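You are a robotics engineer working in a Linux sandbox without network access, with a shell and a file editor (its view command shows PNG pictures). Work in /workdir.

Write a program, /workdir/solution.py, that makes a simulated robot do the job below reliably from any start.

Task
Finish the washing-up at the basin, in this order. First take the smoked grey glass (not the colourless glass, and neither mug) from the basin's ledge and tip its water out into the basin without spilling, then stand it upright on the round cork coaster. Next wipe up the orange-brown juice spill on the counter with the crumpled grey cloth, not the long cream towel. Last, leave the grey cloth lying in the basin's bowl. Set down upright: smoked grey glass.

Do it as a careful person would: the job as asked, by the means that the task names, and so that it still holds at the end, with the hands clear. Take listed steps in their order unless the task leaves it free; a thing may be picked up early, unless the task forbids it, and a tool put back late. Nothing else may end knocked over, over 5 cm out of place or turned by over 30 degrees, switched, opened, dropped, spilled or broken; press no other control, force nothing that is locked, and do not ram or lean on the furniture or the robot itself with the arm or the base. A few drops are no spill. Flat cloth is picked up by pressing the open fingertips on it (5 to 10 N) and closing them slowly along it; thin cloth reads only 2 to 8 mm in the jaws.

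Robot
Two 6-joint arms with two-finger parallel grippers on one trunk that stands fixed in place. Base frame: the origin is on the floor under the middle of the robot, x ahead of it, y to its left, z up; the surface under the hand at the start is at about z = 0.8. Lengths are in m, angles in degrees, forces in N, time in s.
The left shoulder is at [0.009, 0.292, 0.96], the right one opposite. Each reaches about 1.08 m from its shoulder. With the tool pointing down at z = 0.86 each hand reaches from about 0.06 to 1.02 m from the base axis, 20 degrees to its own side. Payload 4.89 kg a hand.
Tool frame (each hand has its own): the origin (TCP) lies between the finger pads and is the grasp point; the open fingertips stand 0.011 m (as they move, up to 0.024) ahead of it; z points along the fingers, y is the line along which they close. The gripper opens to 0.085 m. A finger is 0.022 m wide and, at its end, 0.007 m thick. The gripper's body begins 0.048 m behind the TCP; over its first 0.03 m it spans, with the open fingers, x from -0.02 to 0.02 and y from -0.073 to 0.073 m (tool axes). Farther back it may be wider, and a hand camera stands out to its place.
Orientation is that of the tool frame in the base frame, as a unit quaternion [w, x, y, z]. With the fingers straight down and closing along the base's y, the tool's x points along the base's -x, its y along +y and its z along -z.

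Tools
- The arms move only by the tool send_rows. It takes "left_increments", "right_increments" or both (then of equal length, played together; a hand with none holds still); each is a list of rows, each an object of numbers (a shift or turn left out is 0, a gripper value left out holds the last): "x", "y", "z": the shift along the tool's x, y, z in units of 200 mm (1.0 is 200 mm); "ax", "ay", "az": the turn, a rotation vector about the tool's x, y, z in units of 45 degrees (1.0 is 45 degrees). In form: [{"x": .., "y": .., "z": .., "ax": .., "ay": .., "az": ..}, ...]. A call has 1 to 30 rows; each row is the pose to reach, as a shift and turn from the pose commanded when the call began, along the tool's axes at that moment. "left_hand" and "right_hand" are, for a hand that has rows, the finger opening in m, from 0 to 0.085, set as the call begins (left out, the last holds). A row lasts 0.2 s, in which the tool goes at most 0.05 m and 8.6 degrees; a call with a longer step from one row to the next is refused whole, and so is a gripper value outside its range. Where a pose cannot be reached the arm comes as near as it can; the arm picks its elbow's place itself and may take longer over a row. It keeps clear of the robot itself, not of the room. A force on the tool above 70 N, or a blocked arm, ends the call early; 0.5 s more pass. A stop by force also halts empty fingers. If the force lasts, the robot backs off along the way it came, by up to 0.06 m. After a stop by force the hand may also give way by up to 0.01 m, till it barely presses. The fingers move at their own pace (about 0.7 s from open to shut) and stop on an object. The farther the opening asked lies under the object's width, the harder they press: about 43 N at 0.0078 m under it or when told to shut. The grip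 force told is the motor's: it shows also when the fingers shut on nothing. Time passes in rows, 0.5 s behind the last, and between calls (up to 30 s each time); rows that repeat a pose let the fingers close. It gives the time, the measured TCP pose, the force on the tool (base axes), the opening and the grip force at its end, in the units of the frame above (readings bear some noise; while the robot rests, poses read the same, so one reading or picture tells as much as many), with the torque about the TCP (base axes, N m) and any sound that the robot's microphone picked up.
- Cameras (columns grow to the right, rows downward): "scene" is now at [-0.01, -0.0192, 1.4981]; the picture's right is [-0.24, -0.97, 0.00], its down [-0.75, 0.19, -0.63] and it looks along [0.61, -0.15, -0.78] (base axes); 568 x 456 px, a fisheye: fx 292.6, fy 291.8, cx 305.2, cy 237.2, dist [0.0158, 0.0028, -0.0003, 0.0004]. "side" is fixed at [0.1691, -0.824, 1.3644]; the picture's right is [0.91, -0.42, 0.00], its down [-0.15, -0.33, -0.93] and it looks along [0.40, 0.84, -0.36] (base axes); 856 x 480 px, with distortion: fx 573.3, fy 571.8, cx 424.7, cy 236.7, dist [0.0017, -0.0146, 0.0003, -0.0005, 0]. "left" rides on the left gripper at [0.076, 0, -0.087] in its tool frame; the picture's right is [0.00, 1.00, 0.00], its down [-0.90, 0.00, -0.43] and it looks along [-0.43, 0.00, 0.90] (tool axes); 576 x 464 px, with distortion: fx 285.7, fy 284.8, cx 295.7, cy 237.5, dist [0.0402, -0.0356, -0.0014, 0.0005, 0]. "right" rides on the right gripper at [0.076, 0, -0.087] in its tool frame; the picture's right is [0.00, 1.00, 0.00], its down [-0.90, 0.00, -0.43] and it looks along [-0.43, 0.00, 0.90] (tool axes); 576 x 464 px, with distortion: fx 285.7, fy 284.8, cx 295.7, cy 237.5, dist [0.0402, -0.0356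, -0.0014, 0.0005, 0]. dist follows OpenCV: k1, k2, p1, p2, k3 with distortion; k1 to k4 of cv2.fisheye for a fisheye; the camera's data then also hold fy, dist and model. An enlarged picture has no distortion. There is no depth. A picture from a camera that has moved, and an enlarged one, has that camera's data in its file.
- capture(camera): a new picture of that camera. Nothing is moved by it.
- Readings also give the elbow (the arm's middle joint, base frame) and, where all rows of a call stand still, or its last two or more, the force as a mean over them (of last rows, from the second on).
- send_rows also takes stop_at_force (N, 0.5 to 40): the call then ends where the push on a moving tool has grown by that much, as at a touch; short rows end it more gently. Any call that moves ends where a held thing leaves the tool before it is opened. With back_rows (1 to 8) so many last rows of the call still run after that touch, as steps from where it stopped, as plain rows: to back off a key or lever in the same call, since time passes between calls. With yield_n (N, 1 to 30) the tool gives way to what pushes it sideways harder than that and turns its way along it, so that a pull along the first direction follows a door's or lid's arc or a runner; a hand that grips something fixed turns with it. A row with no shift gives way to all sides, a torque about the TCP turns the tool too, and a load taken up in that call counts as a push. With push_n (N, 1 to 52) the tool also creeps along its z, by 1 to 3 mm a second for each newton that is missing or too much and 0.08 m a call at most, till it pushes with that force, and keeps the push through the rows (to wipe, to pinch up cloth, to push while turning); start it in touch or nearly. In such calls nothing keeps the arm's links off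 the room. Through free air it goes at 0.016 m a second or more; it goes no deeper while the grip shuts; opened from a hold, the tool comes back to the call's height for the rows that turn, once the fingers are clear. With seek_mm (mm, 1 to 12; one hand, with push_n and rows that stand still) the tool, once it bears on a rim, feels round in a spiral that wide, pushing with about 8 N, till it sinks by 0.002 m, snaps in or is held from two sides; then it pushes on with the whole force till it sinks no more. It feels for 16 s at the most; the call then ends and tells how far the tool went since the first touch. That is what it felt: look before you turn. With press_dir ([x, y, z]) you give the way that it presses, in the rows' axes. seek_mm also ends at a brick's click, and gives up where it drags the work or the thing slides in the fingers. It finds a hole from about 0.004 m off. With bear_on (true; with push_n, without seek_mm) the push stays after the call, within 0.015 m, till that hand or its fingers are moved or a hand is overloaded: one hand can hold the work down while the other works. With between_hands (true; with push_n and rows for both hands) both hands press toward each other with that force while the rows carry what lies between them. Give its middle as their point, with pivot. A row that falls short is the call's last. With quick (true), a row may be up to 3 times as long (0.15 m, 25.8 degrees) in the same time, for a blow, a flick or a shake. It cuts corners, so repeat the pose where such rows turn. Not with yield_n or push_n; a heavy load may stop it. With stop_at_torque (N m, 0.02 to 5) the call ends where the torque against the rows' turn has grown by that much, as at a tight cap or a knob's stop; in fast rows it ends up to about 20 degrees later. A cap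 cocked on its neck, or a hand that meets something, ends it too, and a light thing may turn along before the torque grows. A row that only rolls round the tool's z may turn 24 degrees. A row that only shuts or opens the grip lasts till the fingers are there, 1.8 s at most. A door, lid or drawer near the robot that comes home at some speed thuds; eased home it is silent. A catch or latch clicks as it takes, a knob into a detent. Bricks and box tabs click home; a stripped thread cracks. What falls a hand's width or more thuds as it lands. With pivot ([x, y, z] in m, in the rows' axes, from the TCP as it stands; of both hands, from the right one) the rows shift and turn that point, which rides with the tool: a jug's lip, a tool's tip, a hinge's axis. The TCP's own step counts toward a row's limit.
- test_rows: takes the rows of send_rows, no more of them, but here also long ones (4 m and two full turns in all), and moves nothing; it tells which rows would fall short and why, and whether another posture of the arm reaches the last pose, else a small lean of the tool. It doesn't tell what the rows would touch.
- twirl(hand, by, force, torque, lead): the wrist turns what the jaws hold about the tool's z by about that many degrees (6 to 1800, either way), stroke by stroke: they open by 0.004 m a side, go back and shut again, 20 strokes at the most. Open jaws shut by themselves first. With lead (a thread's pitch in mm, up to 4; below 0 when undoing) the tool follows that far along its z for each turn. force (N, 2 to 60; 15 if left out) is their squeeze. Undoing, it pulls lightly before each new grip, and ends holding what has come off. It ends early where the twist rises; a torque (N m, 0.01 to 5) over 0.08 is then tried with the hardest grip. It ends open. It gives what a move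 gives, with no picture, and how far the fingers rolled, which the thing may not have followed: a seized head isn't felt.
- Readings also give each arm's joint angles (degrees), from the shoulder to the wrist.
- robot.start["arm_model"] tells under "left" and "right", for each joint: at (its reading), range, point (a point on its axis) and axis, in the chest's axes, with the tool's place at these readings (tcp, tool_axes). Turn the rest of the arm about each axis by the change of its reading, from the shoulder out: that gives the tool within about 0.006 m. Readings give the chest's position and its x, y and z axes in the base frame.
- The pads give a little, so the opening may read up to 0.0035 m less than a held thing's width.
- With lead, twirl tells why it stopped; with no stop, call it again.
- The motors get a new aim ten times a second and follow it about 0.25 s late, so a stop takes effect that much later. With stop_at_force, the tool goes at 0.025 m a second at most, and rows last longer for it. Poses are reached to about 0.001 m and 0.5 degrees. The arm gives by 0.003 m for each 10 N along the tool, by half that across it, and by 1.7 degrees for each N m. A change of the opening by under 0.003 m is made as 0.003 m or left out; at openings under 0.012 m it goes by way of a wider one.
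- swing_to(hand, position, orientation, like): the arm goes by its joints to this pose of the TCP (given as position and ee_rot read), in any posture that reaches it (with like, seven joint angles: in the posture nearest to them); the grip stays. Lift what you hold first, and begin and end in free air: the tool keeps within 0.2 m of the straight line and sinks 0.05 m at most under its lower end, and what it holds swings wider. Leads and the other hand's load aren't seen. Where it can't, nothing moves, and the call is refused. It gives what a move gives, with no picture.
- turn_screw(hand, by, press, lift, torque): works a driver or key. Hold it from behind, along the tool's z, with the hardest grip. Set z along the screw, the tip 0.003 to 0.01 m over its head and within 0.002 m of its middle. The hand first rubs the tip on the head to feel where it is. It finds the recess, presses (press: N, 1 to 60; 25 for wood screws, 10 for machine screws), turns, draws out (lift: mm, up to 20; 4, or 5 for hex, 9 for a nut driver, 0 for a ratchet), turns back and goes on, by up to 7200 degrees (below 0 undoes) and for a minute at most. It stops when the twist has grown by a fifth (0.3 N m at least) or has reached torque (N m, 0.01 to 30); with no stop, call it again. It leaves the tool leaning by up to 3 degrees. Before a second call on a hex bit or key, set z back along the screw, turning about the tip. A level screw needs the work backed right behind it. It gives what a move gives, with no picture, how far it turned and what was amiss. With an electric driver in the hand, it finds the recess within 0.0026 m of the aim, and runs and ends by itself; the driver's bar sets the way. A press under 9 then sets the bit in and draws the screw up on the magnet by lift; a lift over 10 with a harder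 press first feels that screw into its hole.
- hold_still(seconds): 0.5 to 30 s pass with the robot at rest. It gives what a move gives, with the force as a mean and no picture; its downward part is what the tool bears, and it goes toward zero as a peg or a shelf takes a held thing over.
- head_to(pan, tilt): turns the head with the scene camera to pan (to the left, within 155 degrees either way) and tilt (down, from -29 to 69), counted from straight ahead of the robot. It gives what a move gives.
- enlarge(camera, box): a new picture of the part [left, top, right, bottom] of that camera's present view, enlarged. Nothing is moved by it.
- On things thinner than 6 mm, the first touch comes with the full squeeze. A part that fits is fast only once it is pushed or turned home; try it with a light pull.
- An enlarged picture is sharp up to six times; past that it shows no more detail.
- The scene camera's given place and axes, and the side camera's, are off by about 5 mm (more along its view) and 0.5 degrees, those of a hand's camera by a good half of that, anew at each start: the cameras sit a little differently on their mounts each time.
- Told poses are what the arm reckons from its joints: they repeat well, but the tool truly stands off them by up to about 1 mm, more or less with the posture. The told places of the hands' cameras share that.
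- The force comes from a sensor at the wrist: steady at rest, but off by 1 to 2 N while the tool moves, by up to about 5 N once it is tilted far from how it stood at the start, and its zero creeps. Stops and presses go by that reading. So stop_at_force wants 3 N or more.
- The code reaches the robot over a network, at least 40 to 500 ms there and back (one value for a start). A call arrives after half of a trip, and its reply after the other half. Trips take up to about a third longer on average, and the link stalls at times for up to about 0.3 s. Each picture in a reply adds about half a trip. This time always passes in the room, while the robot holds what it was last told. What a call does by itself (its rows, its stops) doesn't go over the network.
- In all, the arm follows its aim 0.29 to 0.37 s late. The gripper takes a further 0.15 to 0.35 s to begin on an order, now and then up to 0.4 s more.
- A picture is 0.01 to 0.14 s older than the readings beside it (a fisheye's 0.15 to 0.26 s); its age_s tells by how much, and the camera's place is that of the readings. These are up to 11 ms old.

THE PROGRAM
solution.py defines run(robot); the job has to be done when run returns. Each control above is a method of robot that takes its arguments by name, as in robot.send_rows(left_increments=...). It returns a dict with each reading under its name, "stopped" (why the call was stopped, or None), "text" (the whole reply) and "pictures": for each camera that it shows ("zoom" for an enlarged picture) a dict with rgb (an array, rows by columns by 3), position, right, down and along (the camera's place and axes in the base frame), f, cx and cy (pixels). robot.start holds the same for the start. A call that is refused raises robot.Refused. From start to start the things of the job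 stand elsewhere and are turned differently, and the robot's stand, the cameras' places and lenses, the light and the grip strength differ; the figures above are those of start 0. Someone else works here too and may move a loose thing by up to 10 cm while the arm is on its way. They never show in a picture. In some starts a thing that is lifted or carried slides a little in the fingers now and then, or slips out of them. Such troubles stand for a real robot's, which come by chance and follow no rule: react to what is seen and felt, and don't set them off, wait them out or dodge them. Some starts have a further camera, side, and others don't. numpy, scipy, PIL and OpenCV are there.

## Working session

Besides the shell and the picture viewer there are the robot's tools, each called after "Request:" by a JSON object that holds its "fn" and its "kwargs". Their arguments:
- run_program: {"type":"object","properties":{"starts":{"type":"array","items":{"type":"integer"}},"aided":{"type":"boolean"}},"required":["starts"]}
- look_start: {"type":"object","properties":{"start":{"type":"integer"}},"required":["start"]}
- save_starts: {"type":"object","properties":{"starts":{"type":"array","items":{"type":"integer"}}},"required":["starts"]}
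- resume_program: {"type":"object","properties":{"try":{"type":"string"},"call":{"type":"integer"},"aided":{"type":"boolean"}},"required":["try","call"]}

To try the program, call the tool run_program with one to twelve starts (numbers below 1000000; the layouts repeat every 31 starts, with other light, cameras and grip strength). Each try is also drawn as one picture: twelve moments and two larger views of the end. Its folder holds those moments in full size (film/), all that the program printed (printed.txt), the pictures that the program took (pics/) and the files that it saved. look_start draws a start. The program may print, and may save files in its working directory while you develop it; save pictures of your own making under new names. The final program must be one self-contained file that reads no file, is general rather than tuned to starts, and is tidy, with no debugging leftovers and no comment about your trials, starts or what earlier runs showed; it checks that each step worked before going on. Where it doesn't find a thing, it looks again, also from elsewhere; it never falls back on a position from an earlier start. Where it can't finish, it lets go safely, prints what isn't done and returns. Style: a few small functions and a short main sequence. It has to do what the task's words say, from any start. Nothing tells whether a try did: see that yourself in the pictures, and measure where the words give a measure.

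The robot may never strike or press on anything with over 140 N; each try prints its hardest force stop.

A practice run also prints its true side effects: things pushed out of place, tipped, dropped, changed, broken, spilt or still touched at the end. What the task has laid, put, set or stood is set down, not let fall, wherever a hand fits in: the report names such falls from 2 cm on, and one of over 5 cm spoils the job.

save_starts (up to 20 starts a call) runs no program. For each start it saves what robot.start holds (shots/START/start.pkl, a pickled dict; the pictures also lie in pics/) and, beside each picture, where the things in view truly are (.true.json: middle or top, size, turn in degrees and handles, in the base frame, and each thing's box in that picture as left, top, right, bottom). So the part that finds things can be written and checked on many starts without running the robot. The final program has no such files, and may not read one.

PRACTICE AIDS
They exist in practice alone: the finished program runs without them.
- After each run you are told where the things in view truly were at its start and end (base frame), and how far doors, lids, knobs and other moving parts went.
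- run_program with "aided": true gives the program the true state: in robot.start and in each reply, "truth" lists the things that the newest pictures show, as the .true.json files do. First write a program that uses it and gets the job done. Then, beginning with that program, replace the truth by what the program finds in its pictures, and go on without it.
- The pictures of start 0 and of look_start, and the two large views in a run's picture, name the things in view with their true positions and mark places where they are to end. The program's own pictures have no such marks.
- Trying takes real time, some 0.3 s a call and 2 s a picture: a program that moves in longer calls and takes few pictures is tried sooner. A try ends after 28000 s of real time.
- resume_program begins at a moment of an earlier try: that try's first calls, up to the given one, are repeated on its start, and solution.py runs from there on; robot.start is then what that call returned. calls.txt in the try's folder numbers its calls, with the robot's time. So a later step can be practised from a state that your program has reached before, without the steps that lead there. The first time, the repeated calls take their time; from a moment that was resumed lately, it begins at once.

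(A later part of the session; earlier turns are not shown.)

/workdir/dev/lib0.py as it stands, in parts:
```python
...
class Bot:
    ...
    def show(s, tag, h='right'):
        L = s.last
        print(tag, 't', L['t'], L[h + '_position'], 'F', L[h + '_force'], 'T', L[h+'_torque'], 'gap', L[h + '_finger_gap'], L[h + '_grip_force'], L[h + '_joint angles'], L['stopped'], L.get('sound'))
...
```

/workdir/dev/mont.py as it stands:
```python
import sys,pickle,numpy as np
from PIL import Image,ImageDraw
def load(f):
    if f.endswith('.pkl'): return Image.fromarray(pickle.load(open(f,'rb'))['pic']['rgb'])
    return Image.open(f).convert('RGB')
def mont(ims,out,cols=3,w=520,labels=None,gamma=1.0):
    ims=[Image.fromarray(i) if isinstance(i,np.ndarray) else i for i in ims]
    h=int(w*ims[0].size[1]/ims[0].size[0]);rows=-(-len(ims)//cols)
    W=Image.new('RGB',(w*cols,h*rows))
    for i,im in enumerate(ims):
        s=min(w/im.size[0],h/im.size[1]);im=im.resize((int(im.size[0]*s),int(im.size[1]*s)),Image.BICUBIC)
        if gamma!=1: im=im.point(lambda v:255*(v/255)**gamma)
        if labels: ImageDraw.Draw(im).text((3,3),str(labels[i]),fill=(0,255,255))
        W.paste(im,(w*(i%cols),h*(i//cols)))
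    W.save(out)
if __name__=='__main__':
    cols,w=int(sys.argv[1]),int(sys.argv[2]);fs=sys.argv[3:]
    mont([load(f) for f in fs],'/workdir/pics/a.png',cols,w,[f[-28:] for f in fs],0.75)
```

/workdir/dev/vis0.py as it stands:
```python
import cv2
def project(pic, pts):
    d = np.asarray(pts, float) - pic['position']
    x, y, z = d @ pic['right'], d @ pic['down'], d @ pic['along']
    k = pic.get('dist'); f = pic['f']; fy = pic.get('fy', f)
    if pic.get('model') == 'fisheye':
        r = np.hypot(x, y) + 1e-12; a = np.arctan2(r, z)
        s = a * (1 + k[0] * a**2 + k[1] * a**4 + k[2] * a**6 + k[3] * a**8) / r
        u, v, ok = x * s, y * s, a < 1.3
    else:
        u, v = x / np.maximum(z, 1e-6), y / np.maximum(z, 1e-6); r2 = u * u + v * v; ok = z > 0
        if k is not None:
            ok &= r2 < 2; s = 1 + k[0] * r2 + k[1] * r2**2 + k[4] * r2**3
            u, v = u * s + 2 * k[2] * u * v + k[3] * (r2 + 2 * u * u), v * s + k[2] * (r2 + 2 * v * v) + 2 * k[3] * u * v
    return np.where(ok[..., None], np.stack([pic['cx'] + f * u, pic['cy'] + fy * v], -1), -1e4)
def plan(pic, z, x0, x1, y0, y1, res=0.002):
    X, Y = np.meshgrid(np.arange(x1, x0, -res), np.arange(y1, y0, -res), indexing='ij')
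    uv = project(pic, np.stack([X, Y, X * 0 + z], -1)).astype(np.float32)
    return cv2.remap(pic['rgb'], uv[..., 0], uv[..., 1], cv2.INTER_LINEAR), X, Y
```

View /workdir/pics/a.png

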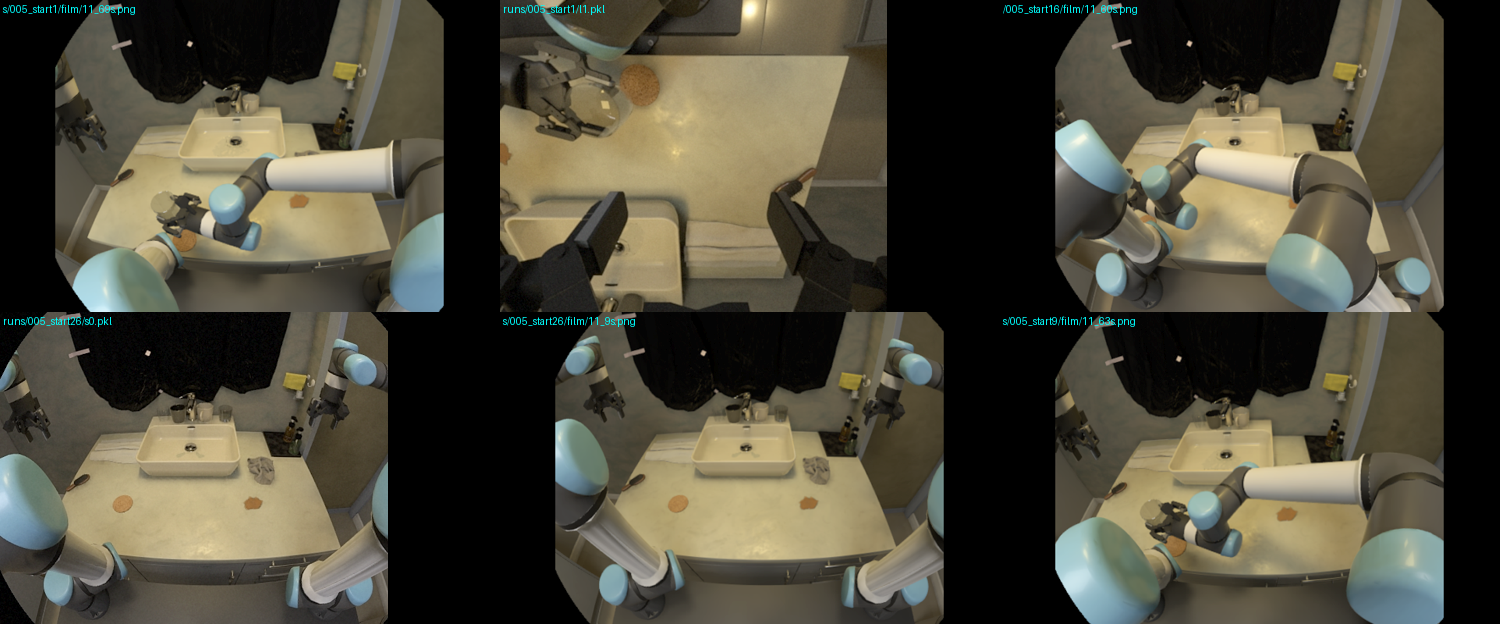

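```bash
cd /workdir; cat > dev/common.py <<'E'
import sys,glob,os,json,time;sys.path.insert(0,'/workdir/dev')
exec(open('/workdir/dev/lib0.py').read());exec(open('/workdir/dev/vis0.py').read())
from mont import mont
np.set_printoptions(precision=3,suppress=True,linewidth=160)
def L(run,tag):
    d=pickle.load(open(f'{run}/{tag}.pkl','rb'));return d['pic'],d['state'],{t['name']:t for t in (d['truth'] or [])}
RUNS=sorted(glob.glob('/workdir/runs/005_*'))+sorted(glob.glob('/workdir/runs/006_*'))
E
cat > dev/t2.py <<'E'
from common import *
ims=[]
for r in RUNS[:2]:
  for tag in('s0','sz'):
    pic,st,T=L(r,tag);B=np.array(T['basin']['centre'])
    im,X,Y=plan(pic,0.922,B[0]-0.3,B[0]+0.3,B[1]-0.3,B[1]+0.3,0.001)
    im=im.copy()
    for x in(-.217,.217):
        for y in(-.25,.25): cv2.drawMarker(im,(int(300-y*1000),int(300-x*1000)),(255,0,0),0,12,1)
    ims.append(im)
mont(ims[:3],'pics/a.png',3,520,gamma=0.7)
E
python3 dev/t2.py
```

```text
(no output)
```

View /workdir/pics/a.png

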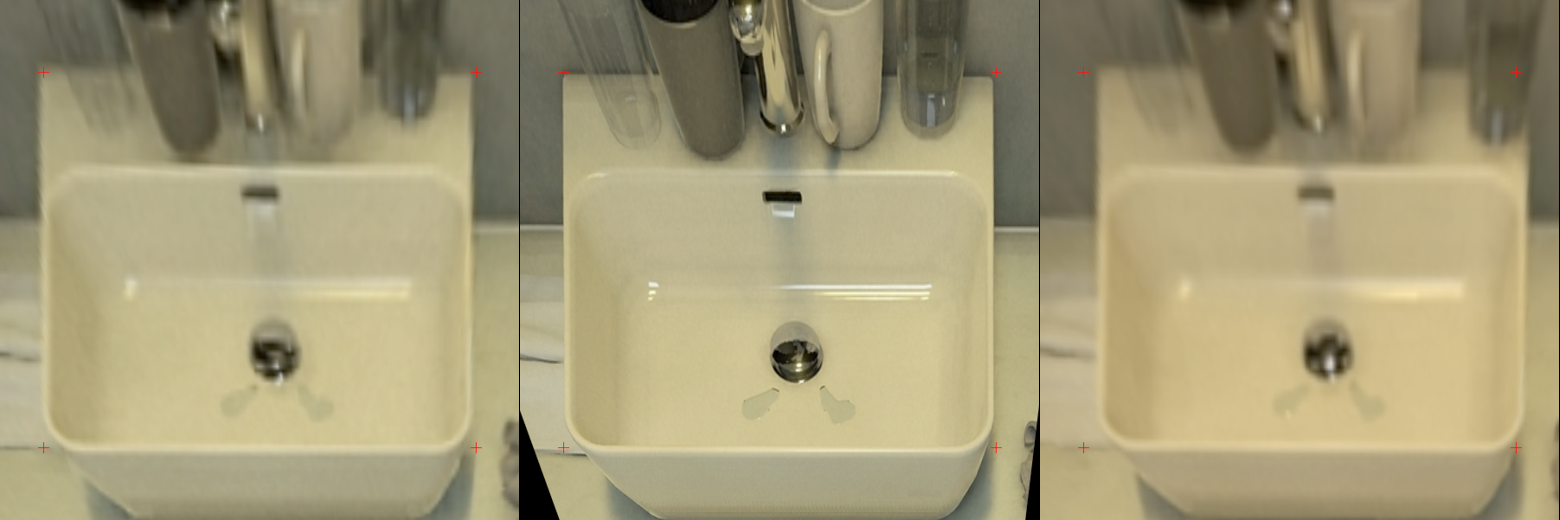

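```bash
cd /workdir; cat > dev/t3.py <<'E'
from common import *
def outline(eye,c,z0,r0=0.033,r1=0.0395,h=0.087):
    a=np.arctan2(c[1]-eye[1],c[0]-eye[0]);t=np.linspace(0,2*np.pi,60)
    return [np.c_[c[0]+r*np.cos(t),c[1]+r*np.sin(t),t*0+z] for r,z in((r0,z0),(r1,z0+h))]
ims=[];lab=[]
for r,tag in [('runs/003_start0','r1z')]+[(RUNS[i],t) for i in (0,2,3,4,6,8,9) for t in('r3',)]:
    pic,st,T=L(r,tag);g=np.array(T['smoked glass']['centre'])
    u,v=project(pic,g);h=pic['f']*0.075/np.linalg.norm(g-pic['position']);k=200/h
    im=cv2.warpAffine(pic['rgb'],np.array([[k,0,200-k*u],[0,k,200-k*v]]),(400,400),flags=cv2.INTER_CUBIC)
    im=np.clip(im*(170/np.percentile(im,97)),0,255).astype(np.uint8)
    for o in outline(pic['position'],g,0.922):
        for p in (project(pic,o)-[u,v])*k+200: cv2.circle(im,tuple(p.round().astype(int)),1,(255,0,0),-1)
    ims.append(im);lab.append(r[-8:])
mont(ims,'pics/a.png',4,400,lab,gamma=0.7)
E
python3 dev/t3.py
```

```text
Traceback (most recent call last):
  File "/workdir/dev/t3.py", line 7, in <module>
    pic,st,T=L(r,tag);g=np.array(T['smoked glass']['centre'])
             ~^^^^^^^
  File "/workdir/dev/common.py", line 6, in L
    d=pickle.load(open(f'{run}/{tag}.pkl','rb'));return d['pic'],d['state'],{t['name']:t for t in (d['truth'] or [])}
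                  ~~~~^^^^^^^^^^^^^^^^^^^^^^^^^
FileNotFoundError: [Errno 2] No such file or directory: '/workdir/runs/005_start26/r3.pkl'
```

View /workdir/pics/a.png

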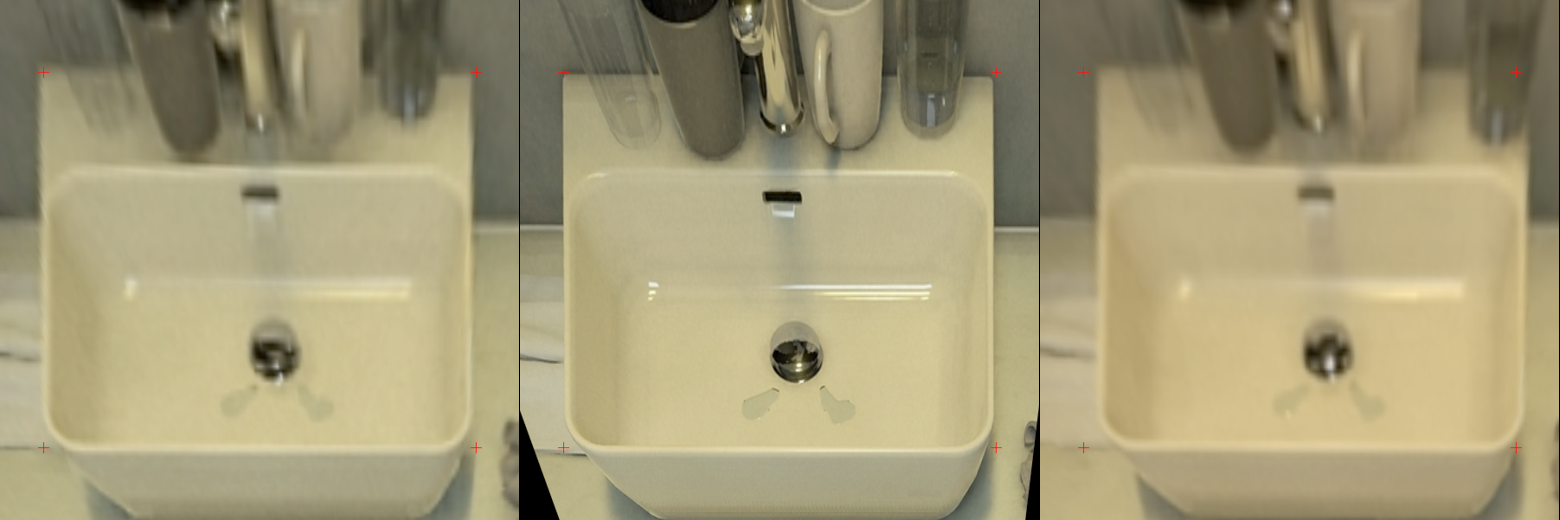

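```bash
cd /workdir; sed -i 's/(0,2,3,4,6,8,9)/(0,2,3,4,7,8,9)/' dev/t3.py; python3 dev/t3.py
```

```text
(no output)
```

View /workdir/pics/a.png

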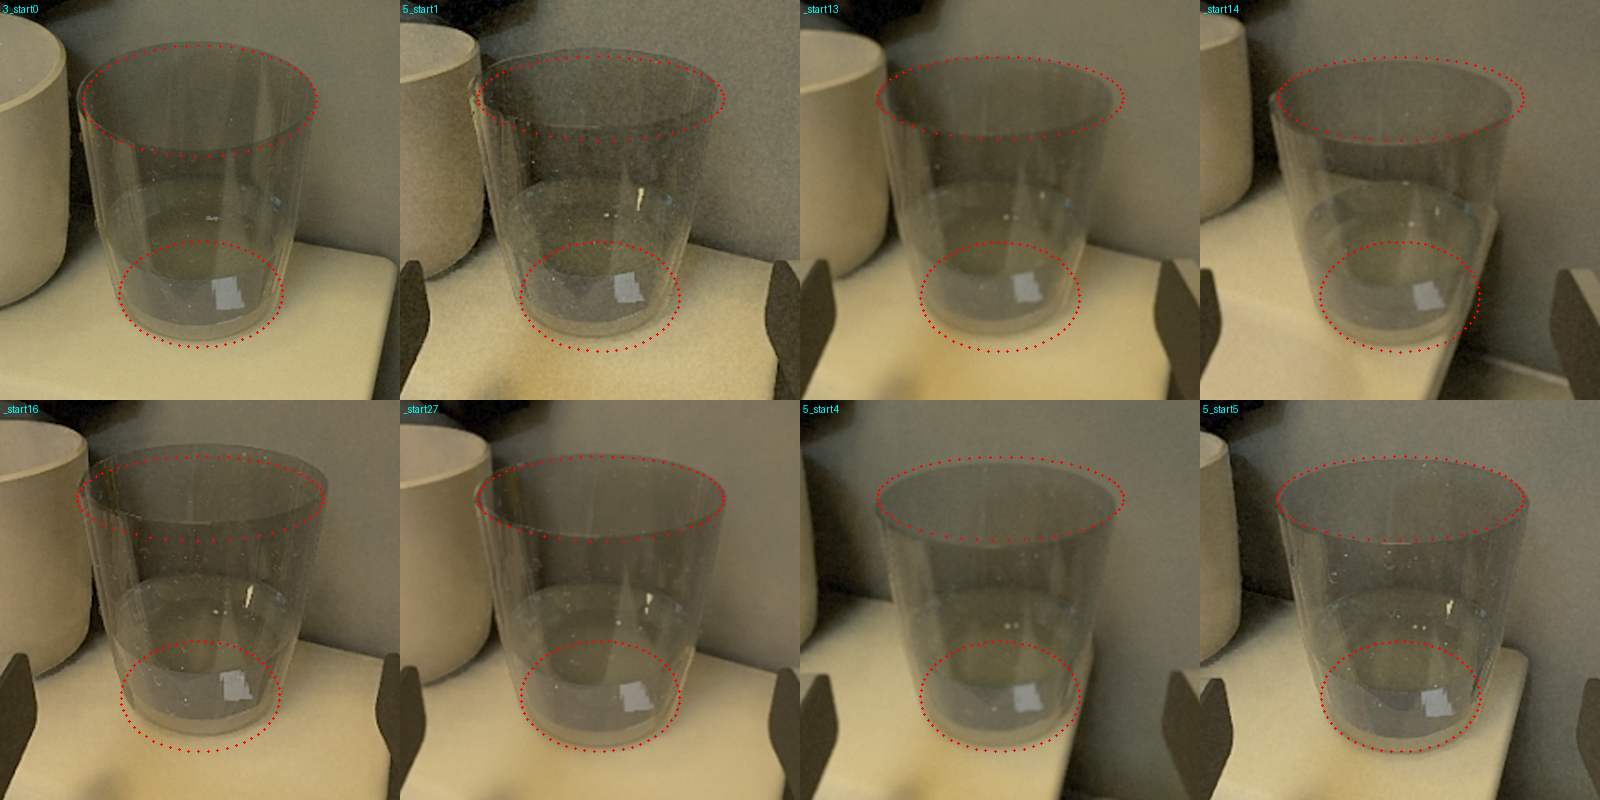

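```bash
cd /workdir; cat > dev/t4.py <<'E'
from common import *
ims=[]
for i,tag in [(1,'d1'),(3,'d1'),(8,'s1'),(9,'d1')]:
    pic,st,T=L(RUNS[i],tag)
    im,X,Y=plan(pic,0.803,0.2,0.95,-0.55,0.3,0.002)
    lg=np.log(cv2.GaussianBlur(im.astype(np.float32),(0,0),1.5)+4)
    a=lg[...,0]-lg[...,1];b=lg[...,1]-lg[...,2];l=lg.mean(2)
    ok=(X<0.6)&(X>0.25)&(im.sum(2)>0)
    a0,b0,l0=[np.median(v[ok]) for v in(a,b,l)]
    g=np.hypot(cv2.Sobel(l,cv2.CV_32F,1,0),cv2.Sobel(l,cv2.CV_32F,0,1))/8
    f=lambda v:cv2.cvtColor(np.clip(v,0,255).astype(np.uint8),cv2.COLOR_GRAY2RGB)
    ims+=[im,f(128+(a-a0)*600),f(128+(b-b0)*500),f(g*5000)]
mont(ims,'pics/a.png',4,380)
E
python3 dev/t4.py
```

```text
(no output)
```

View /workdir/pics/a.png

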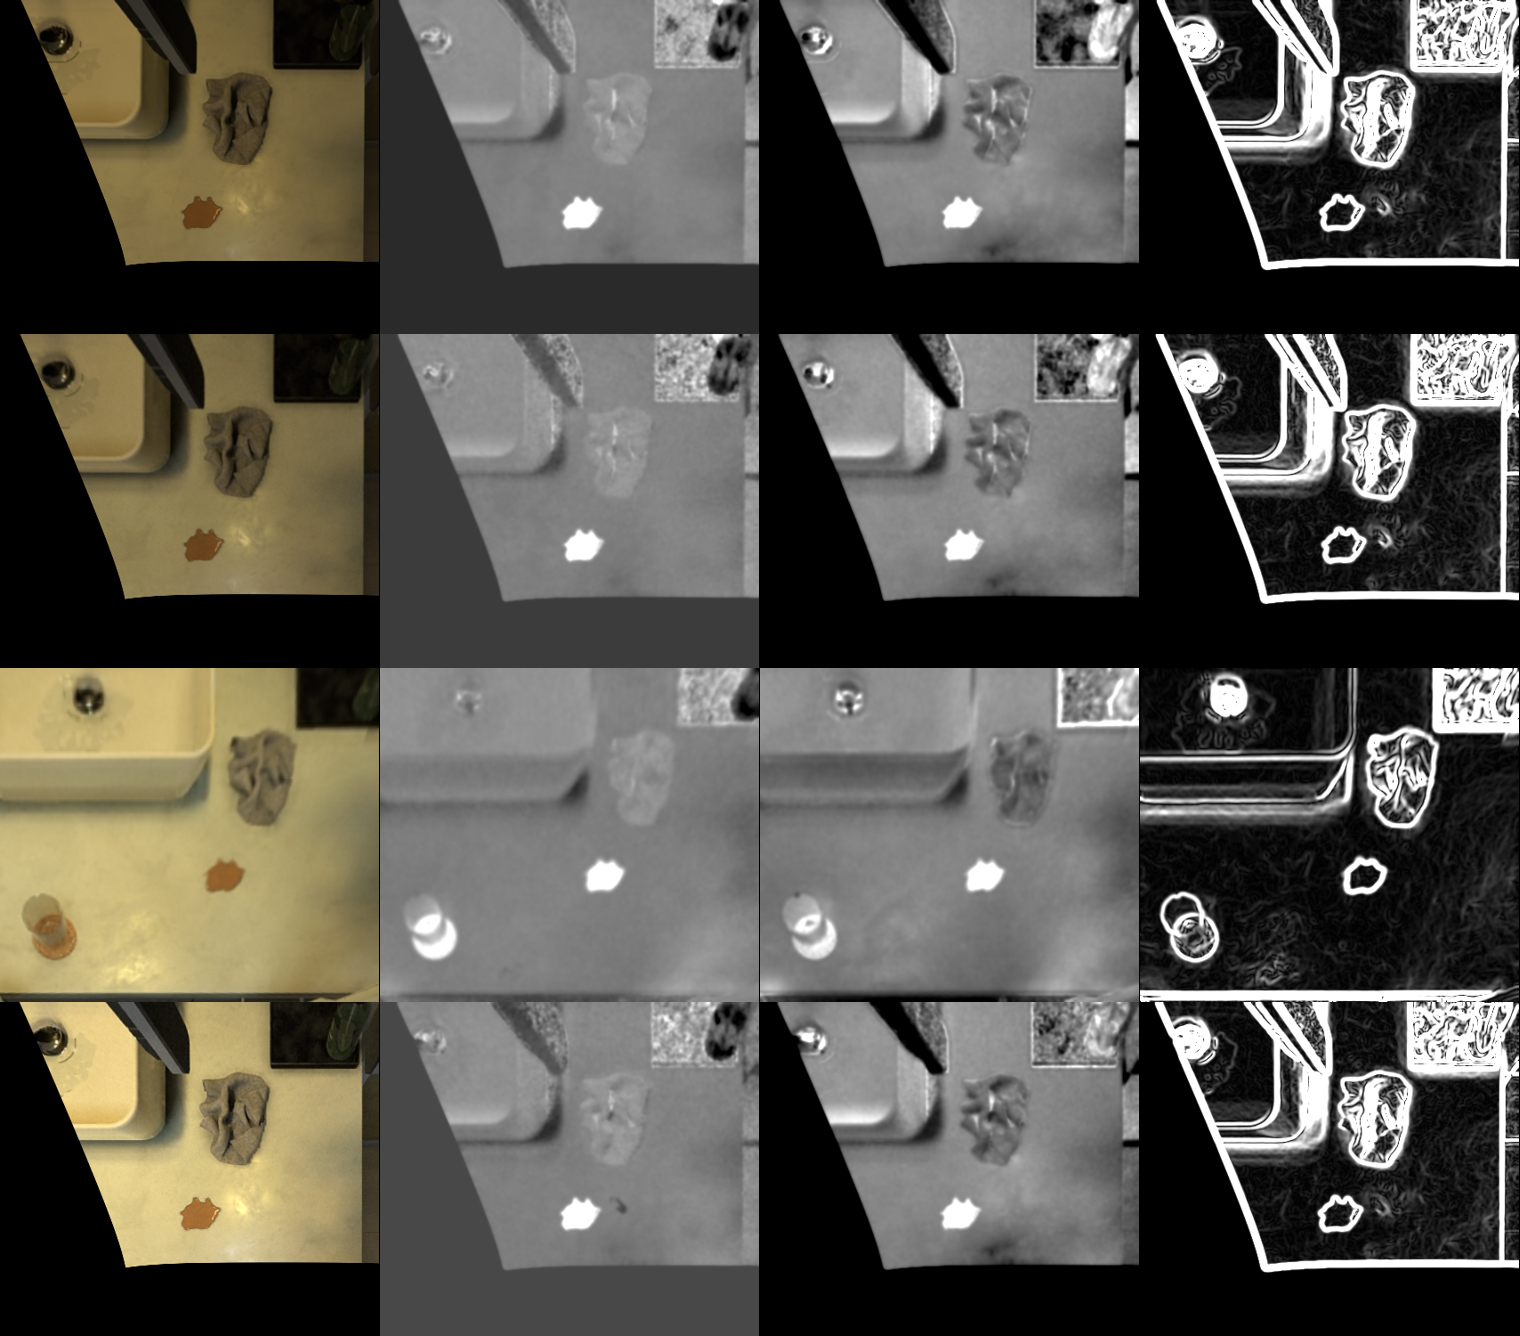

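```bash
cd /workdir; cat > dev/head.py <<'E'
"""Empty the smoked glass into the basin, stand it on the coaster, wipe up the juice, lay the cloth in the bowl."""
from types import SimpleNamespace

import cv2
import numpy as np
from scipy import ndimage
from scipy.spatial.transform import Rotation

# Sizes of the things (m).
COUNTER_Z = 0.8
RIM_Z, BOWL_Z = COUNTER_Z + 0.122, COUNTER_Z + 0.028
BASIN_HALF = np.array([0.217, 0.25])
BOWL_MIDDLE, BOWL_HALF = np.array([-0.045, 0.0]), np.array([0.15, 0.23])
GLASS_FOOT_R, GLASS_RIM_R, GLASS_HEIGHT = 0.033, 0.0395, 0.087
COASTER_R, COASTER_Z = 0.05, COUNTER_Z + 0.006
UP = np.array([0.0, 0.0, 1.0])


class Failed(Exception):
    """A step that cannot be finished."""


def turn(axes, *degrees):
    return Rotation.from_euler(axes, np.squeeze(degrees), degrees=True).as_matrix()


def at_height(xy, z):
    xy = np.asarray(xy, float)[..., :2]
    return np.concatenate([xy, np.broadcast_to(z, xy.shape[:-1])[..., None]], -1)


def grid(*axes):
    return np.stack(np.meshgrid(*axes, indexing="ij"), -1)


def span(half, step):
    count = round(half / step)
    return np.arange(-count, count + 1) * step

E
cat > dev/vision.py <<'E'

# ---------------------------------------------------------------- pictures

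def project(pic, points):
    """Pixels of base-frame points; far outside the picture for those that it cannot show."""
    ray = np.asarray(points, float) - pic["position"]
    x, y, z = ray @ pic["right"], ray @ pic["down"], ray @ pic["along"]
    k = pic.get("dist", np.zeros(5))
    if pic.get("model") == "fisheye":
        r = np.hypot(x, y) + 1e-12
        a = np.arctan2(r, z)
        scale = a * (1 + k[0] * a**2 + k[1] * a**4 + k[2] * a**6 + k[3] * a**8) / r
        u, v, seen = x * scale, y * scale, a < 1.05
    else:
        x, y = x / np.maximum(z, 1e-3), y / np.maximum(z, 1e-3)
        r2 = x * x + y * y
        scale = 1 + k[0] * r2 + k[1] * r2**2 + k[4] * r2**3
        u = x * scale + 2 * k[2] * x * y + k[3] * (r2 + 2 * x * x)
        v = y * scale + 2 * k[3] * x * y + k[2] * (r2 + 2 * y * y)
        seen = (z > 0) & (r2 < 2)
    pixels = np.stack([pic["cx"] + pic["f"] * u, pic["cy"] + pic.get("fy", pic["f"]) * v])
    return np.where(seen, pixels, -1e4)


def sample(image, pic, points):
    """Values of a one-channel image at base-frame points, NaN outside the picture."""
    return ndimage.map_coordinates(image, project(pic, points)[::-1], order=1, cval=np.nan)


def log_colours(pic, blur):
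    return np.log(cv2.GaussianBlur(pic["rgb"].astype(np.float32), (0, 0), blur) + 4)


def centre_on_fingers(pic, tcp, axes):
    """The hand camera's picture, with its sideways mounting error taken out by the fingers' symmetry."""
    light = log_colours(pic, 1.0).mean(2)
    edges = np.minimum(np.abs(np.gradient(light, axis=1)), 0.08)
    pad = grid([0.011], [0.0425], np.linspace(-0.02, 0.009, 30)).reshape(-1, 3)
    left, right = (project(pic, tcp + pad * [1, side, 1] @ axes.T) for side in (-1, 1))
    shifts = grid(span(25, 0.5), span(20, 1), span(6, 0.5)).reshape(-1, 3, 1)
    return shifts


# ---------------------------------------------------------------- finding the basin and the glass

def on_basin(basin, local):
    """Base-frame x, y of points given in the basin's own axes (x toward its ledge)."""
    return basin.middle + np.asarray(local) @ basin.axes.T


def find_basin(pic):
    """Fits the rim's outline, which is brighter than what lies round it."""
    light, step = log_colours(pic, 0.7).mean(2), 0.004
    depth, width = np.round(BASIN_HALF / step).astype(int)
    sides, ends = np.zeros((2, 2 * depth + 1, 2 * width + 1), np.float32)
    sides[15:, 0], sides[15:, -1] = 1, -1
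    ends[0, 15:-15], ends[-1, :25], ends[-1, -25:] = 1, -1, -1
    best = None
    for yaw in span(15, 1.5):
        axes = turn("z", yaw)[:2, :2]
        xy = grid(np.arange(0.3, 1.35, step), np.arange(-0.8, 0.9, step)) @ axes.T
        slopes = np.nan_to_num(np.gradient(sample(light, pic, at_height(xy, RIM_Z))))
        along_x, along_y = np.clip(slopes / 0.04, -1, 1).astype(np.float32)
        fit = cv2.filter2D(along_x, -1, ends) + cv2.filter2D(along_y, -1, sides)
        score = fit.max() / (np.abs(sides).sum() + np.abs(ends).sum())
        if best is None or score > best.score:
            best = SimpleNamespace(middle=xy.reshape(-1, 2)[fit.argmax()], axes=axes, score=score)
    return best if best.score > 0.45 else None


def glass_outline(eye, feet, grow):
    """Outlines (rim, sides, foot) of upright glasses on these feet as seen from the eye, grown by a margin."""
    away = feet[:, None, :2] - eye[:2]
    heading = np.arctan2(away[..., 1], away[..., 0])
    taper = (GLASS_RIM_R - GLASS_FOOT_R) / GLASS_HEIGHT
    at_eye = GLASS_FOOT_R + taper * (eye[2] - feet[:, None, 2])
    side = np.pi - np.arccos(np.clip(at_eye / np.linalg.norm(away, axis=-1), -1, 1))
    t, one = np.linspace(0, 1, 16), np.ones(16)
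    angle = heading + np.hstack([side * (2 * t - 1), side * one, -side * one, side + 2 * (np.pi - side) * t])
    level = np.hstack([one, t, t, 0 * t])
    radius = GLASS_FOOT_R + taper * GLASS_HEIGHT * level + grow
    height = level * (GLASS_HEIGHT + 2 * grow) - grow + 0 * angle
    return feet[:, None] + np.stack([radius * np.cos(angle), radius * np.sin(angle), height], -1)


def glass_scores(light, pic, feet, margin):
    """How well a glass that dims its background moderately fits on each of these feet, up to 1."""
    inner, outer = (sample(light, pic, glass_outline(pic["position"], feet, g)) for g in (-margin, margin))
    score = np.clip(np.nan_to_num(outer - inner) / 0.15, -0.5, 1).mean(1)
    mouth, foot = (sample(light, pic, feet + UP * z) for z in (GLASS_HEIGHT, 0.0))
    see_through = (np.median(outer[:, :16], 1) - mouth < 0.7) & (np.median(outer[:, -16:], 1) - foot < 1.0)
    return score * see_through


def find_glass(pic, places, z):
    """Foot of the smoked glass, searched near these x, y places on a surface at height z."""
    feet, light = at_height(places.reshape(-1, 2), z), log_colours(pic, 1.0).mean(2)
    foot = feet[glass_scores(light, pic, feet, 0.004).argmax()]
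    for step, margin in ((0.002, 0.002), (0.0007, 0.0012)):
        feet = foot + grid(span(5 * step, step), span(5 * step, step), span(4 * step, step)).reshape(-1, 3)
        scores = glass_scores(light, pic, feet, margin)
        foot = feet[scores.argmax()]
    return foot, scores.max()


def around(point, half, step=0.004):
    return np.asarray(point)[:2] + grid(span(half, step), span(half, step))


# ---------------------------------------------------------------- finding things that lie flat

CELL = 0.002


def top_view(pic, z, xy=None):
    """The level plane z seen from above, with its colours taken relative to the bare surface."""
    if xy is None:
        xy = grid(np.arange(0.1, 1.1, CELL), np.arange(-0.8, 0.9, CELL))
    colours = log_colours(pic, 1.0)
    r, g, b = (sample(colours[..., i], pic, at_height(xy, z)) for i in range(3))
    light = (r + g + b) / 3
    bare = light >= np.nanpercentile(light, 55)
    light, red, yellow = (np.nan_to_num(v - np.median(v[bare])) for v in (light, r - g, g - b))
    red, yellow = (ndimage.gaussian_filter(v, 0.8) for v in (red, yellow))
    grey = red - 0.4 * yellow
    return SimpleNamespace(xy=xy, light=light, red=red, grey=grey,
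                           bare=np.isfinite(r) & (light > -0.9) & (grey < 0.045) & (red < 0.1))


def patches(view, mask, least, most):
    """Connected parts of the mask with an area in this range and bare surface round them, largest first."""
    mask = ndimage.binary_fill_holes(ndimage.binary_closing(ndimage.binary_opening(mask, iterations=2), iterations=3))
    labels, _ = ndimage.label(mask)
    areas = np.bincount(labels.ravel()) * CELL**2
    for label in np.argsort(-areas):
        if label and least < areas[label] < most:
            part = labels == label
            border = ndimage.binary_dilation(part, iterations=7) & ~ndimage.binary_dilation(part, iterations=3)
            if view.bare[border].mean() > 0.5:
                yield part


def find_coaster(pic, xy=None):
    """Middle of the reddish disc, and the share of its edge that is seen."""
    view = top_view(pic, COASTER_Z, xy)
    red, fit = np.where(view.light > -1.3, view.red, np.nan), 0
    angles = np.linspace(0, 2 * np.pi, 60, endpoint=False)
    for way in np.c_[np.cos(angles), np.sin(angles)]:
        inner, outer = (np.roll(red, np.round(-way * r / CELL).astype(int), (0, 1))
                        for r in (COASTER_R - 0.004, COASTER_R + 0.004))
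        fit = fit + np.clip(np.nan_to_num(inner - outer) / 0.14, 0, 1) / len(angles)
    fit = ndimage.gaussian_filter(fit, 0.7)
    return view.xy[fit > 0.97 * fit.max()].mean(0), fit.max()


def find_spill(pic, coaster):
    """Points of the counter that the juice covers."""
    view = top_view(pic, COUNTER_Z)
    juice = (view.red > 0.16) & (view.light > -1.1) & (np.linalg.norm(view.xy - coaster, axis=-1) > COASTER_R + 0.015)
    return next((view.xy[part] for part in patches(view, juice, 0.001, 0.02)), None)


def find_cloth(pic, z, xy=None):
    """Points covered by the grey cloth where it lies on a surface at height z."""
    view = top_view(pic, z + 0.015, xy)
    cloth = (view.grey > 0.045) & (view.light < -0.2) & (view.light > -1.9)
    for part in patches(view, cloth, 0.005, 0.04):
        if -1.3 < np.median(view.light[part]) < -0.3 and np.median(view.red[part]) < 0.16:
            return view.xy[part]
    return None

E
cat > dev/common.py <<'E'
import sys,glob,os,json,time,pickle;sys.path.insert(0,'/workdir/dev')
exec(open('/workdir/dev/head.py').read());exec(open('/workdir/dev/vision.py').read())
from mont import mont
np.set_printoptions(precision=3,suppress=True,linewidth=160)
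def L(run,tag):
    d=pickle.load(open(f'{run}/{tag}.pkl','rb'));return d['pic'],d['state'],{t['name']:t for t in (d['truth'] or [])}
def has(run,tag): return os.path.exists(f'{run}/{tag}.pkl')
def pose(st,h='right'): return np.array(st[h+'_position']),Rotation.from_quat(np.roll(st[h+'_ee_rot'],-1)).as_matrix()
def mm(v): return (np.array(v)*1000).round(1)
RUNS=sorted(glob.glob('/workdir/runs/005_*'))
E
cat > dev/t5.py <<'E'
from common import *
for r in RUNS:
    pic,st,T=L(r,'s0');t=time.time();b=find_basin(pic);G=np.array(T['smoked glass']['centre'])-UP*0.044
    o=[r[-7:],'B',mm(b.middle-T['basin']['centre'][:2]),round(b.score,2),round(np.degrees(b.axes[1,0]),1)]
    ledge=on_basin(b,grid(np.arange(0.1,0.21,0.004),span(0.25,0.004)))
    pic,st,_=L(r,'sz');f,s=find_glass(pic,ledge,RIM_Z);o+=['sz',mm(f-G),round(s,2)]
    f2,s=find_glass(pic,ledge[np.linalg.norm(ledge-f[:2],axis=-1)>0.05],RIM_Z);o+=['2nd',round(s,2)]
    for tag in('r1','r3'):
        if has(r,tag):
            pic,st,_=L(r,tag);f,s=find_glass(pic,ledge,RIM_Z);o+=[tag,mm(pose(st)[1].T@(f-G)),round(s,2)]
    if has(r,'r9'):
        pic,st,T=L(r,'r9');G=np.array(T['smoked glass']['centre'])-UP*0.044;f,s=find_glass(pic,around(G,0.04),COASTER_Z);o+=['r9',mm(pose(st)[1].T@(f-G)),round(s,2)]
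    print(*o,round(time.time()-t,1))
E
python3 dev/t5.py
```

```text
_start1 B [-7.  6.] 0.96 0.0 sz [11.5  2.5 -6.8] 0.74 2nd 0.47 r1 [ 5.   0.9 -5.1] 0.68 r3 [-0.1 -3.  14.5] 0.75 0.8
start11 B [ -7.2 -15.5] 0.87 -1.5 sz [  1.9 -14.9  -2.8] 0.86 2nd 0.48 r1 [ 0.6 -0.5  5.9] 0.78 r3 [ 0.1  2.5 10.1] 0.71 r9 [ 0.9 -0.4 -4.8] 0.78 0.8
start13 B [-7. 14.] 0.94 0.0 sz [-2.5 11.7 -4.8] 0.76 2nd 0.49 r1 [-0.9  1.1  5.8] 0.61 r3 [-1.5  0.3  7.4] 0.68 r9 [-3.5 -5.6 22.1] 0.7 0.9
start14 B [13.  6.] 0.55 0.0 sz [ 41.5 -18.   -3.3] 0.65 2nd 0.53 r1 [-3.2 -2.3 19.6] 0.65 r3 [-0.5  2.5 -6.3] 0.58 r9 [-1.6 -2.6 -2.2] 0.77 0.9
start16 B [-7. 10.] 0.9 0.0 sz [-6.5  3.7  1.9] 0.77 2nd 0.5 r1 [ 4.5  2.1 17.5] 0.66 r3 [4.5 0.2 4.4] 0.76 0.8
start18 B [9. 0.] 0.83 0.0 sz [29.9 -6.3 -4.1] 0.78 2nd 0.53 r1 [ 0.6 -2.8  2.8] 0.68 r3 [ 1.4 -4.1  7.9] 0.66 r9 [ 0.2 -3.5  3.1] 0.52 0.9
start26 B [-1.  0.] 0.91 0.0 sz [ 6.  -0.7 -4. ] 0.92 2nd 0.51 0.7
start27 B [ 1. 12.] 0.92 0.0 sz [30.   9.7 -7.4] 0.8 2nd 0.54 r1 [0.2 1.7 1.5] 0.64 r3 [ 0.2 -0.7  2.5] 0.71 r9 [ 2.7  0.4 -7.4] 0.78 0.9
_start4 B [9. 0.] 0.85 0.0 sz [17.5 -3.   1.4] 0.88 2nd 0.49 r1 [-5.  -2.4 12.1] 0.79 r3 [-2.9 -1.4  6.1] 0.8 r9 [-2.8 -1.3 -1.8] 0.77 1.0
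_start5 B [-23.   6.] 0.83 0.0 sz [-17.5   8.3  -7.4] 0.93 2nd 0.62 r1 [-2.4  2.5 13.7] 0.77 r3 [-1.3  1.2  7.9] 0.8 r9 [-0.4  2.8 -3.9] 0.76 0.9
_start7 B [-0.   2.3] 0.92 -1.5 sz [19.7  0.4 -6.1] 0.83 2nd 0.48 r1 [-0.9 -1.6  5.3] 0.58 r3 [-0.7 -1.1  6.3] 0.65 r9 [-1.  -2.3  3.4] 0.73 0.9
_start9 B [-15.   4.] 0.92 0.0 sz [-11.6   8.    2.6] 0.92 2nd 0.78 r1 [-0.2  2.6 24.7] 0.77 r3 [ 0.9  2.  17.8] 0.82 1.1
```

```bash
cd /workdir; cat > dev/t6.py <<'E'
from common import *
ims=[]
for r,tag in [('runs/003_start0','r1z'),('runs/005_start27','r3'),('runs/005_start5','r3'),('runs/005_start9','r3'),('runs/005_start14','r3'),('runs/005_start1','r3'),('runs/005_start13','r9'),('runs/005_start18','r9')]:
    pic,st,T=L(r,tag);G=np.array(T['smoked glass']['centre'])-UP*0.044
    light=log_colours(pic,0.6).mean(2)
    P=np.array([sample(light,pic,glass_outline(pic['position'],G[None],g))[0] for g in np.arange(0.010,-0.0121,-0.00025)])
    P=P-P[20:28].mean(0)
    ims.append(cv2.cvtColor(cv2.resize(np.clip(160+np.nan_to_num(P)*250,0,255).astype(np.uint8),(384,267),interpolation=cv2.INTER_NEAREST),cv2.COLOR_GRAY2RGB))
    ims[-1][120,::4]=(255,0,0);ims[-1][:,::96]=(0,0,255)
mont(ims,'pics/a.png',4,384)
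E
python3 dev/t6.py
```

```text
(no output)
```

View /workdir/pics/a.png

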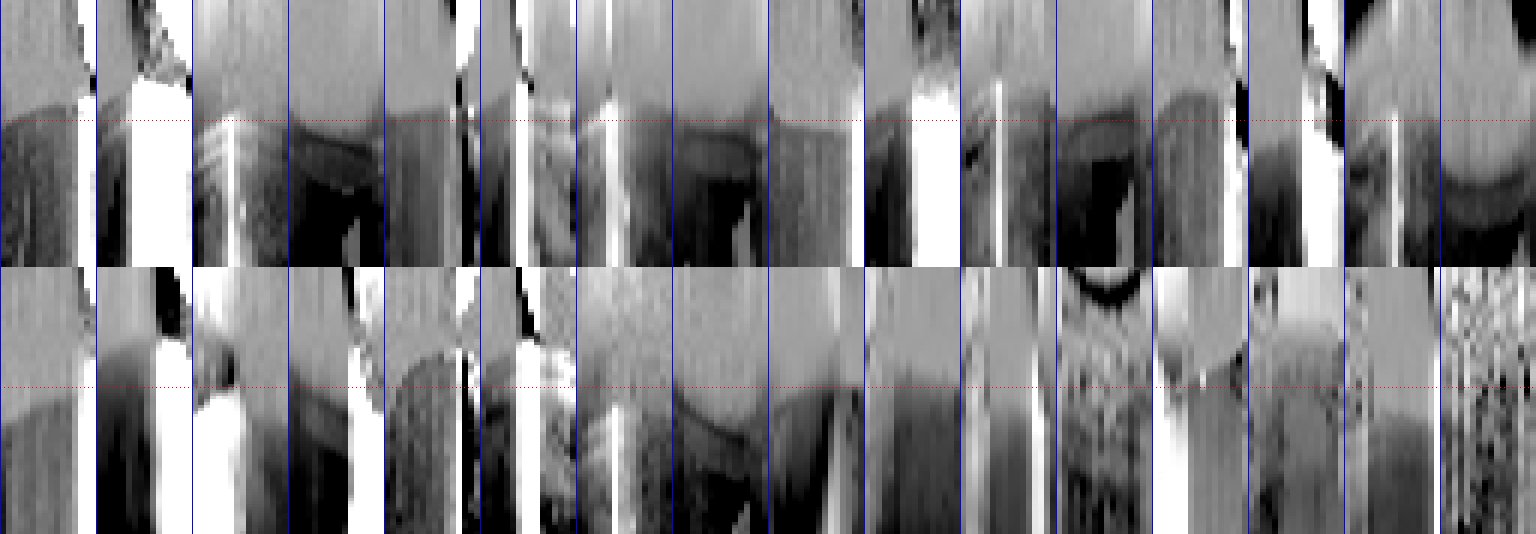

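```bash
cd /workdir; cat > dev/t7.py <<'E'
from common import *
ims=[]
for r,tag in [('runs/005_start27','r3'),('runs/005_start5','r3')]:
    pic,st,T=L(r,tag);p,R=pose(st)
    k=4;im=cv2.resize(pic['rgb'][260:400,100:490],None,fx=k,fy=k,interpolation=cv2.INTER_CUBIC);im=(255*(im/255)**0.6).astype(np.uint8)
    for s in(-1,1):
        C=np.array([[-.011,.0425,-.0265],[-.011,.0425,.011],[.011,.0425,.011],[.011,.0495,.011],[.011,.0495,-.0265],[.011,.0425,-.0265]])*[1,s,1]
        uv=(project(pic,p+C@R.T).T-[100,260]+0.5)*k-0.5
        cv2.polylines(im,[uv.round().astype(np.int32)],True,(255,0,0),1)
    ims.append(im)
mont(ims,'pics/a.png',1,1200)
E
python3 dev/t7.py
```

```text
(no output)
```

View /workdir/pics/a.png

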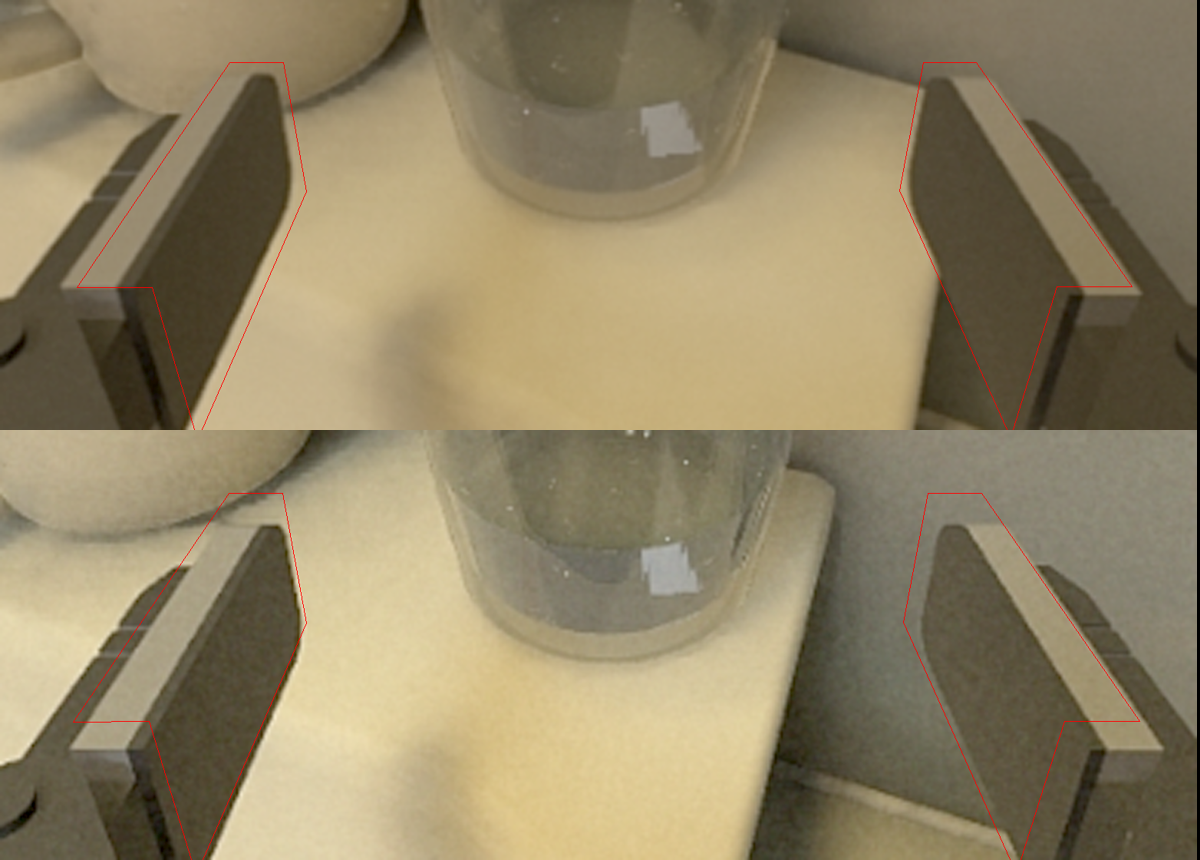

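```bash
cd /workdir; python3 - <<'E'
s=open('dev/vision.py').read()
a=s.index('def centre_on_fingers');b=s.index('# ---------------------------------------------------------------- finding the basin')
s=s[:a]+'''def climb(score, start, steps):
    """The best point near start on ever finer grids, and its score."""
    for step in steps:
        points = start + grid(*[span(5 * step, step)] * 3).reshape(-1, 3)
        scores = score(points, step)
        start = points[scores.argmax()]
    return start, scores.max()


def mounting_error(pic, tcp, axes):
    """How far a hand's camera sits from its told place (tool axes), from the edges of the open finger pads."""
    light = log_colours(pic, 0.7).mean(2)
    edges = [((-0.011, 0.0428, -0.016), (-0.011, 0.0428, 0.008), (0.5, 1, 0)),
             ((-0.008, 0.0428, 0.011), (0.008, 0.0428, 0.011), (0, 1, 0)),
             ((0.011, 0.0432, 0.011), (0.011, 0.0492, 0.011), (1, 0, -1)),
             ((0.011, 0.0442, -0.025), (0.011, 0.0442, 0.009), (0, 1, 0)),
             ((0.011, 0.0502, -0.025), (0.011, 0.0502, 0.009), (0, 1, 0)),
             ((0.011, 0.0447, -0.0265), (0.011, 0.0497, -0.0265), (1, 0, 0))]
    pads = np.array([[np.linspace(a, b, 8), np.tile(across, (8, 1))] for a, b, across in edges])
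    points, across = np.concatenate([*pads, *(pads * [1, -1, 1])], axis=1)

    def score(errors, step):
        one, other = (sample(light, pic, tcp + (points + way * step * across - errors[:, None]) @ axes.T)
                      for way in (-0.8, 0.8))
        return np.tanh(np.abs(one - other) / 0.4).mean(1)

    return climb(score, np.zeros(3), (0.0012, 0.0006, 0.0003))


'''+s[b:]
open('dev/vision.py','w').write(s)
E
cat > dev/t8.py <<'E'
from common import *
for r in RUNS:
    o=[r[-7:]]
    for tag in('d0','r1','r2','r3','r9','d2'):
        if has(r,tag):
            pic,st,_=L(r,tag);e,s=mounting_error(pic,*pose(st));o+=[tag,mm(e),round(s,2)]
    print(*o)
E
python3 dev/t8.py
```

```text
_start1 d0 [ 3.3 -1.8 -6. ] 0.47 r1 [-0.9  0.  -1.5] 0.54 r2 [-0.9  0.6 -1.5] 0.53 r3 [-1.2  0.6 -1.5] 0.56
start11 d0 [ 4.5 -1.5 -0.3] 0.44 r1 [-0.3  1.5  3. ] 0.56 r2 [0.  1.2 2.7] 0.57 r3 [0.3 1.2 2.7] 0.55 r9 [0.6 1.5 1.8] 0.62 d2 [0.6 1.2 2.7] 0.58
start13 d0 [ 2.4  1.5 -6.9] 0.43 r1 [ 2.4  1.5 -7.2] 0.48 r2 [ 2.7  1.8 -7.5] 0.45 r3 [ 3.   1.5 -7.2] 0.52 r9 [ 2.1  1.8 -6.9] 0.52 d2 [ 3.   1.8 -7.5] 0.51
start14 d0 [ 3.6  3.6 -2.1] 0.48 r1 [ 3.   3.6 -3. ] 0.55 r2 [ 2.7  3.3 -3. ] 0.52 r3 [ 3.6  3.6 -3.3] 0.5 r9 [ 3.3  3.  -2.7] 0.57 d2 [ 3.9  3.3 -2.7] 0.57
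start16 d0 [ 1.2 -4.5 -4.2] 0.45 r1 [-2.7 -0.6 -0.6] 0.56 r2 [-3.  -1.5 -0.9] 0.54 r3 [-3.  -1.2 -0.9] 0.56
start18 d0 [-1.2  2.7  1.8] 0.53 r1 [-1.2  3.3  1.5] 0.54 r2 [-1.2  3.9  1.2] 0.48 r3 [-1.8  3.6  1.5] 0.53 r9 [-1.2  3.9  1.2] 0.61 d2 [-0.9  3.   1.8] 0.62
start26 d0 [-2.4  2.4  5.7] 0.52
start27 d0 [-0.6  0.   2.1] 0.47 r1 [-1.2  0.3  1.8] 0.5 r2 [-0.9  0.3  1.5] 0.48 r3 [-1.2  0.6  2.1] 0.52 r9 [-1.2  0.3  2.1] 0.57 d2 [-0.6  0.6  2.1] 0.53
_start4 d0 [ 5.1  0.3 -2.7] 0.52 r1 [ 4.2 -0.6 -3.3] 0.46 r2 [ 4.2 -0.3 -3.6] 0.46 r3 [ 4.5 -0.3 -3.6] 0.45 r9 [ 3.9 -0.6 -3.3] 0.5 d2 [ 5.4  0.6 -3.6] 0.5
_start5 d0 [ 1.8 -1.8  3. ] 0.47 r1 [ 0.9 -1.2  2.4] 0.56 r2 [ 0.6 -0.9  3. ] 0.53 r3 [ 0.9 -0.9  2.4] 0.54 r9 [ 0.3 -1.2  2.7] 0.58 d2 [ 1.5 -1.5  3. ] 0.54
_start7 d0 [ 2.7  2.1 -3.6] 0.54 r1 [ 2.1  1.8 -4.2] 0.53 r2 [ 2.1  1.8 -4.2] 0.49 r3 [ 2.1  1.8 -4.5] 0.55 r9 [ 1.8  2.1 -3.9] 0.57 d2 [ 2.7  2.4 -3.3] 0.58
_start9 d0 [ 0.9 -1.2 -6.3] 0.45 r1 [ 0.   0.  -6.6] 0.51 r2 [ 0.3  0.  -6.6] 0.5 r3 [ 0.   0.  -6.6] 0.47
```

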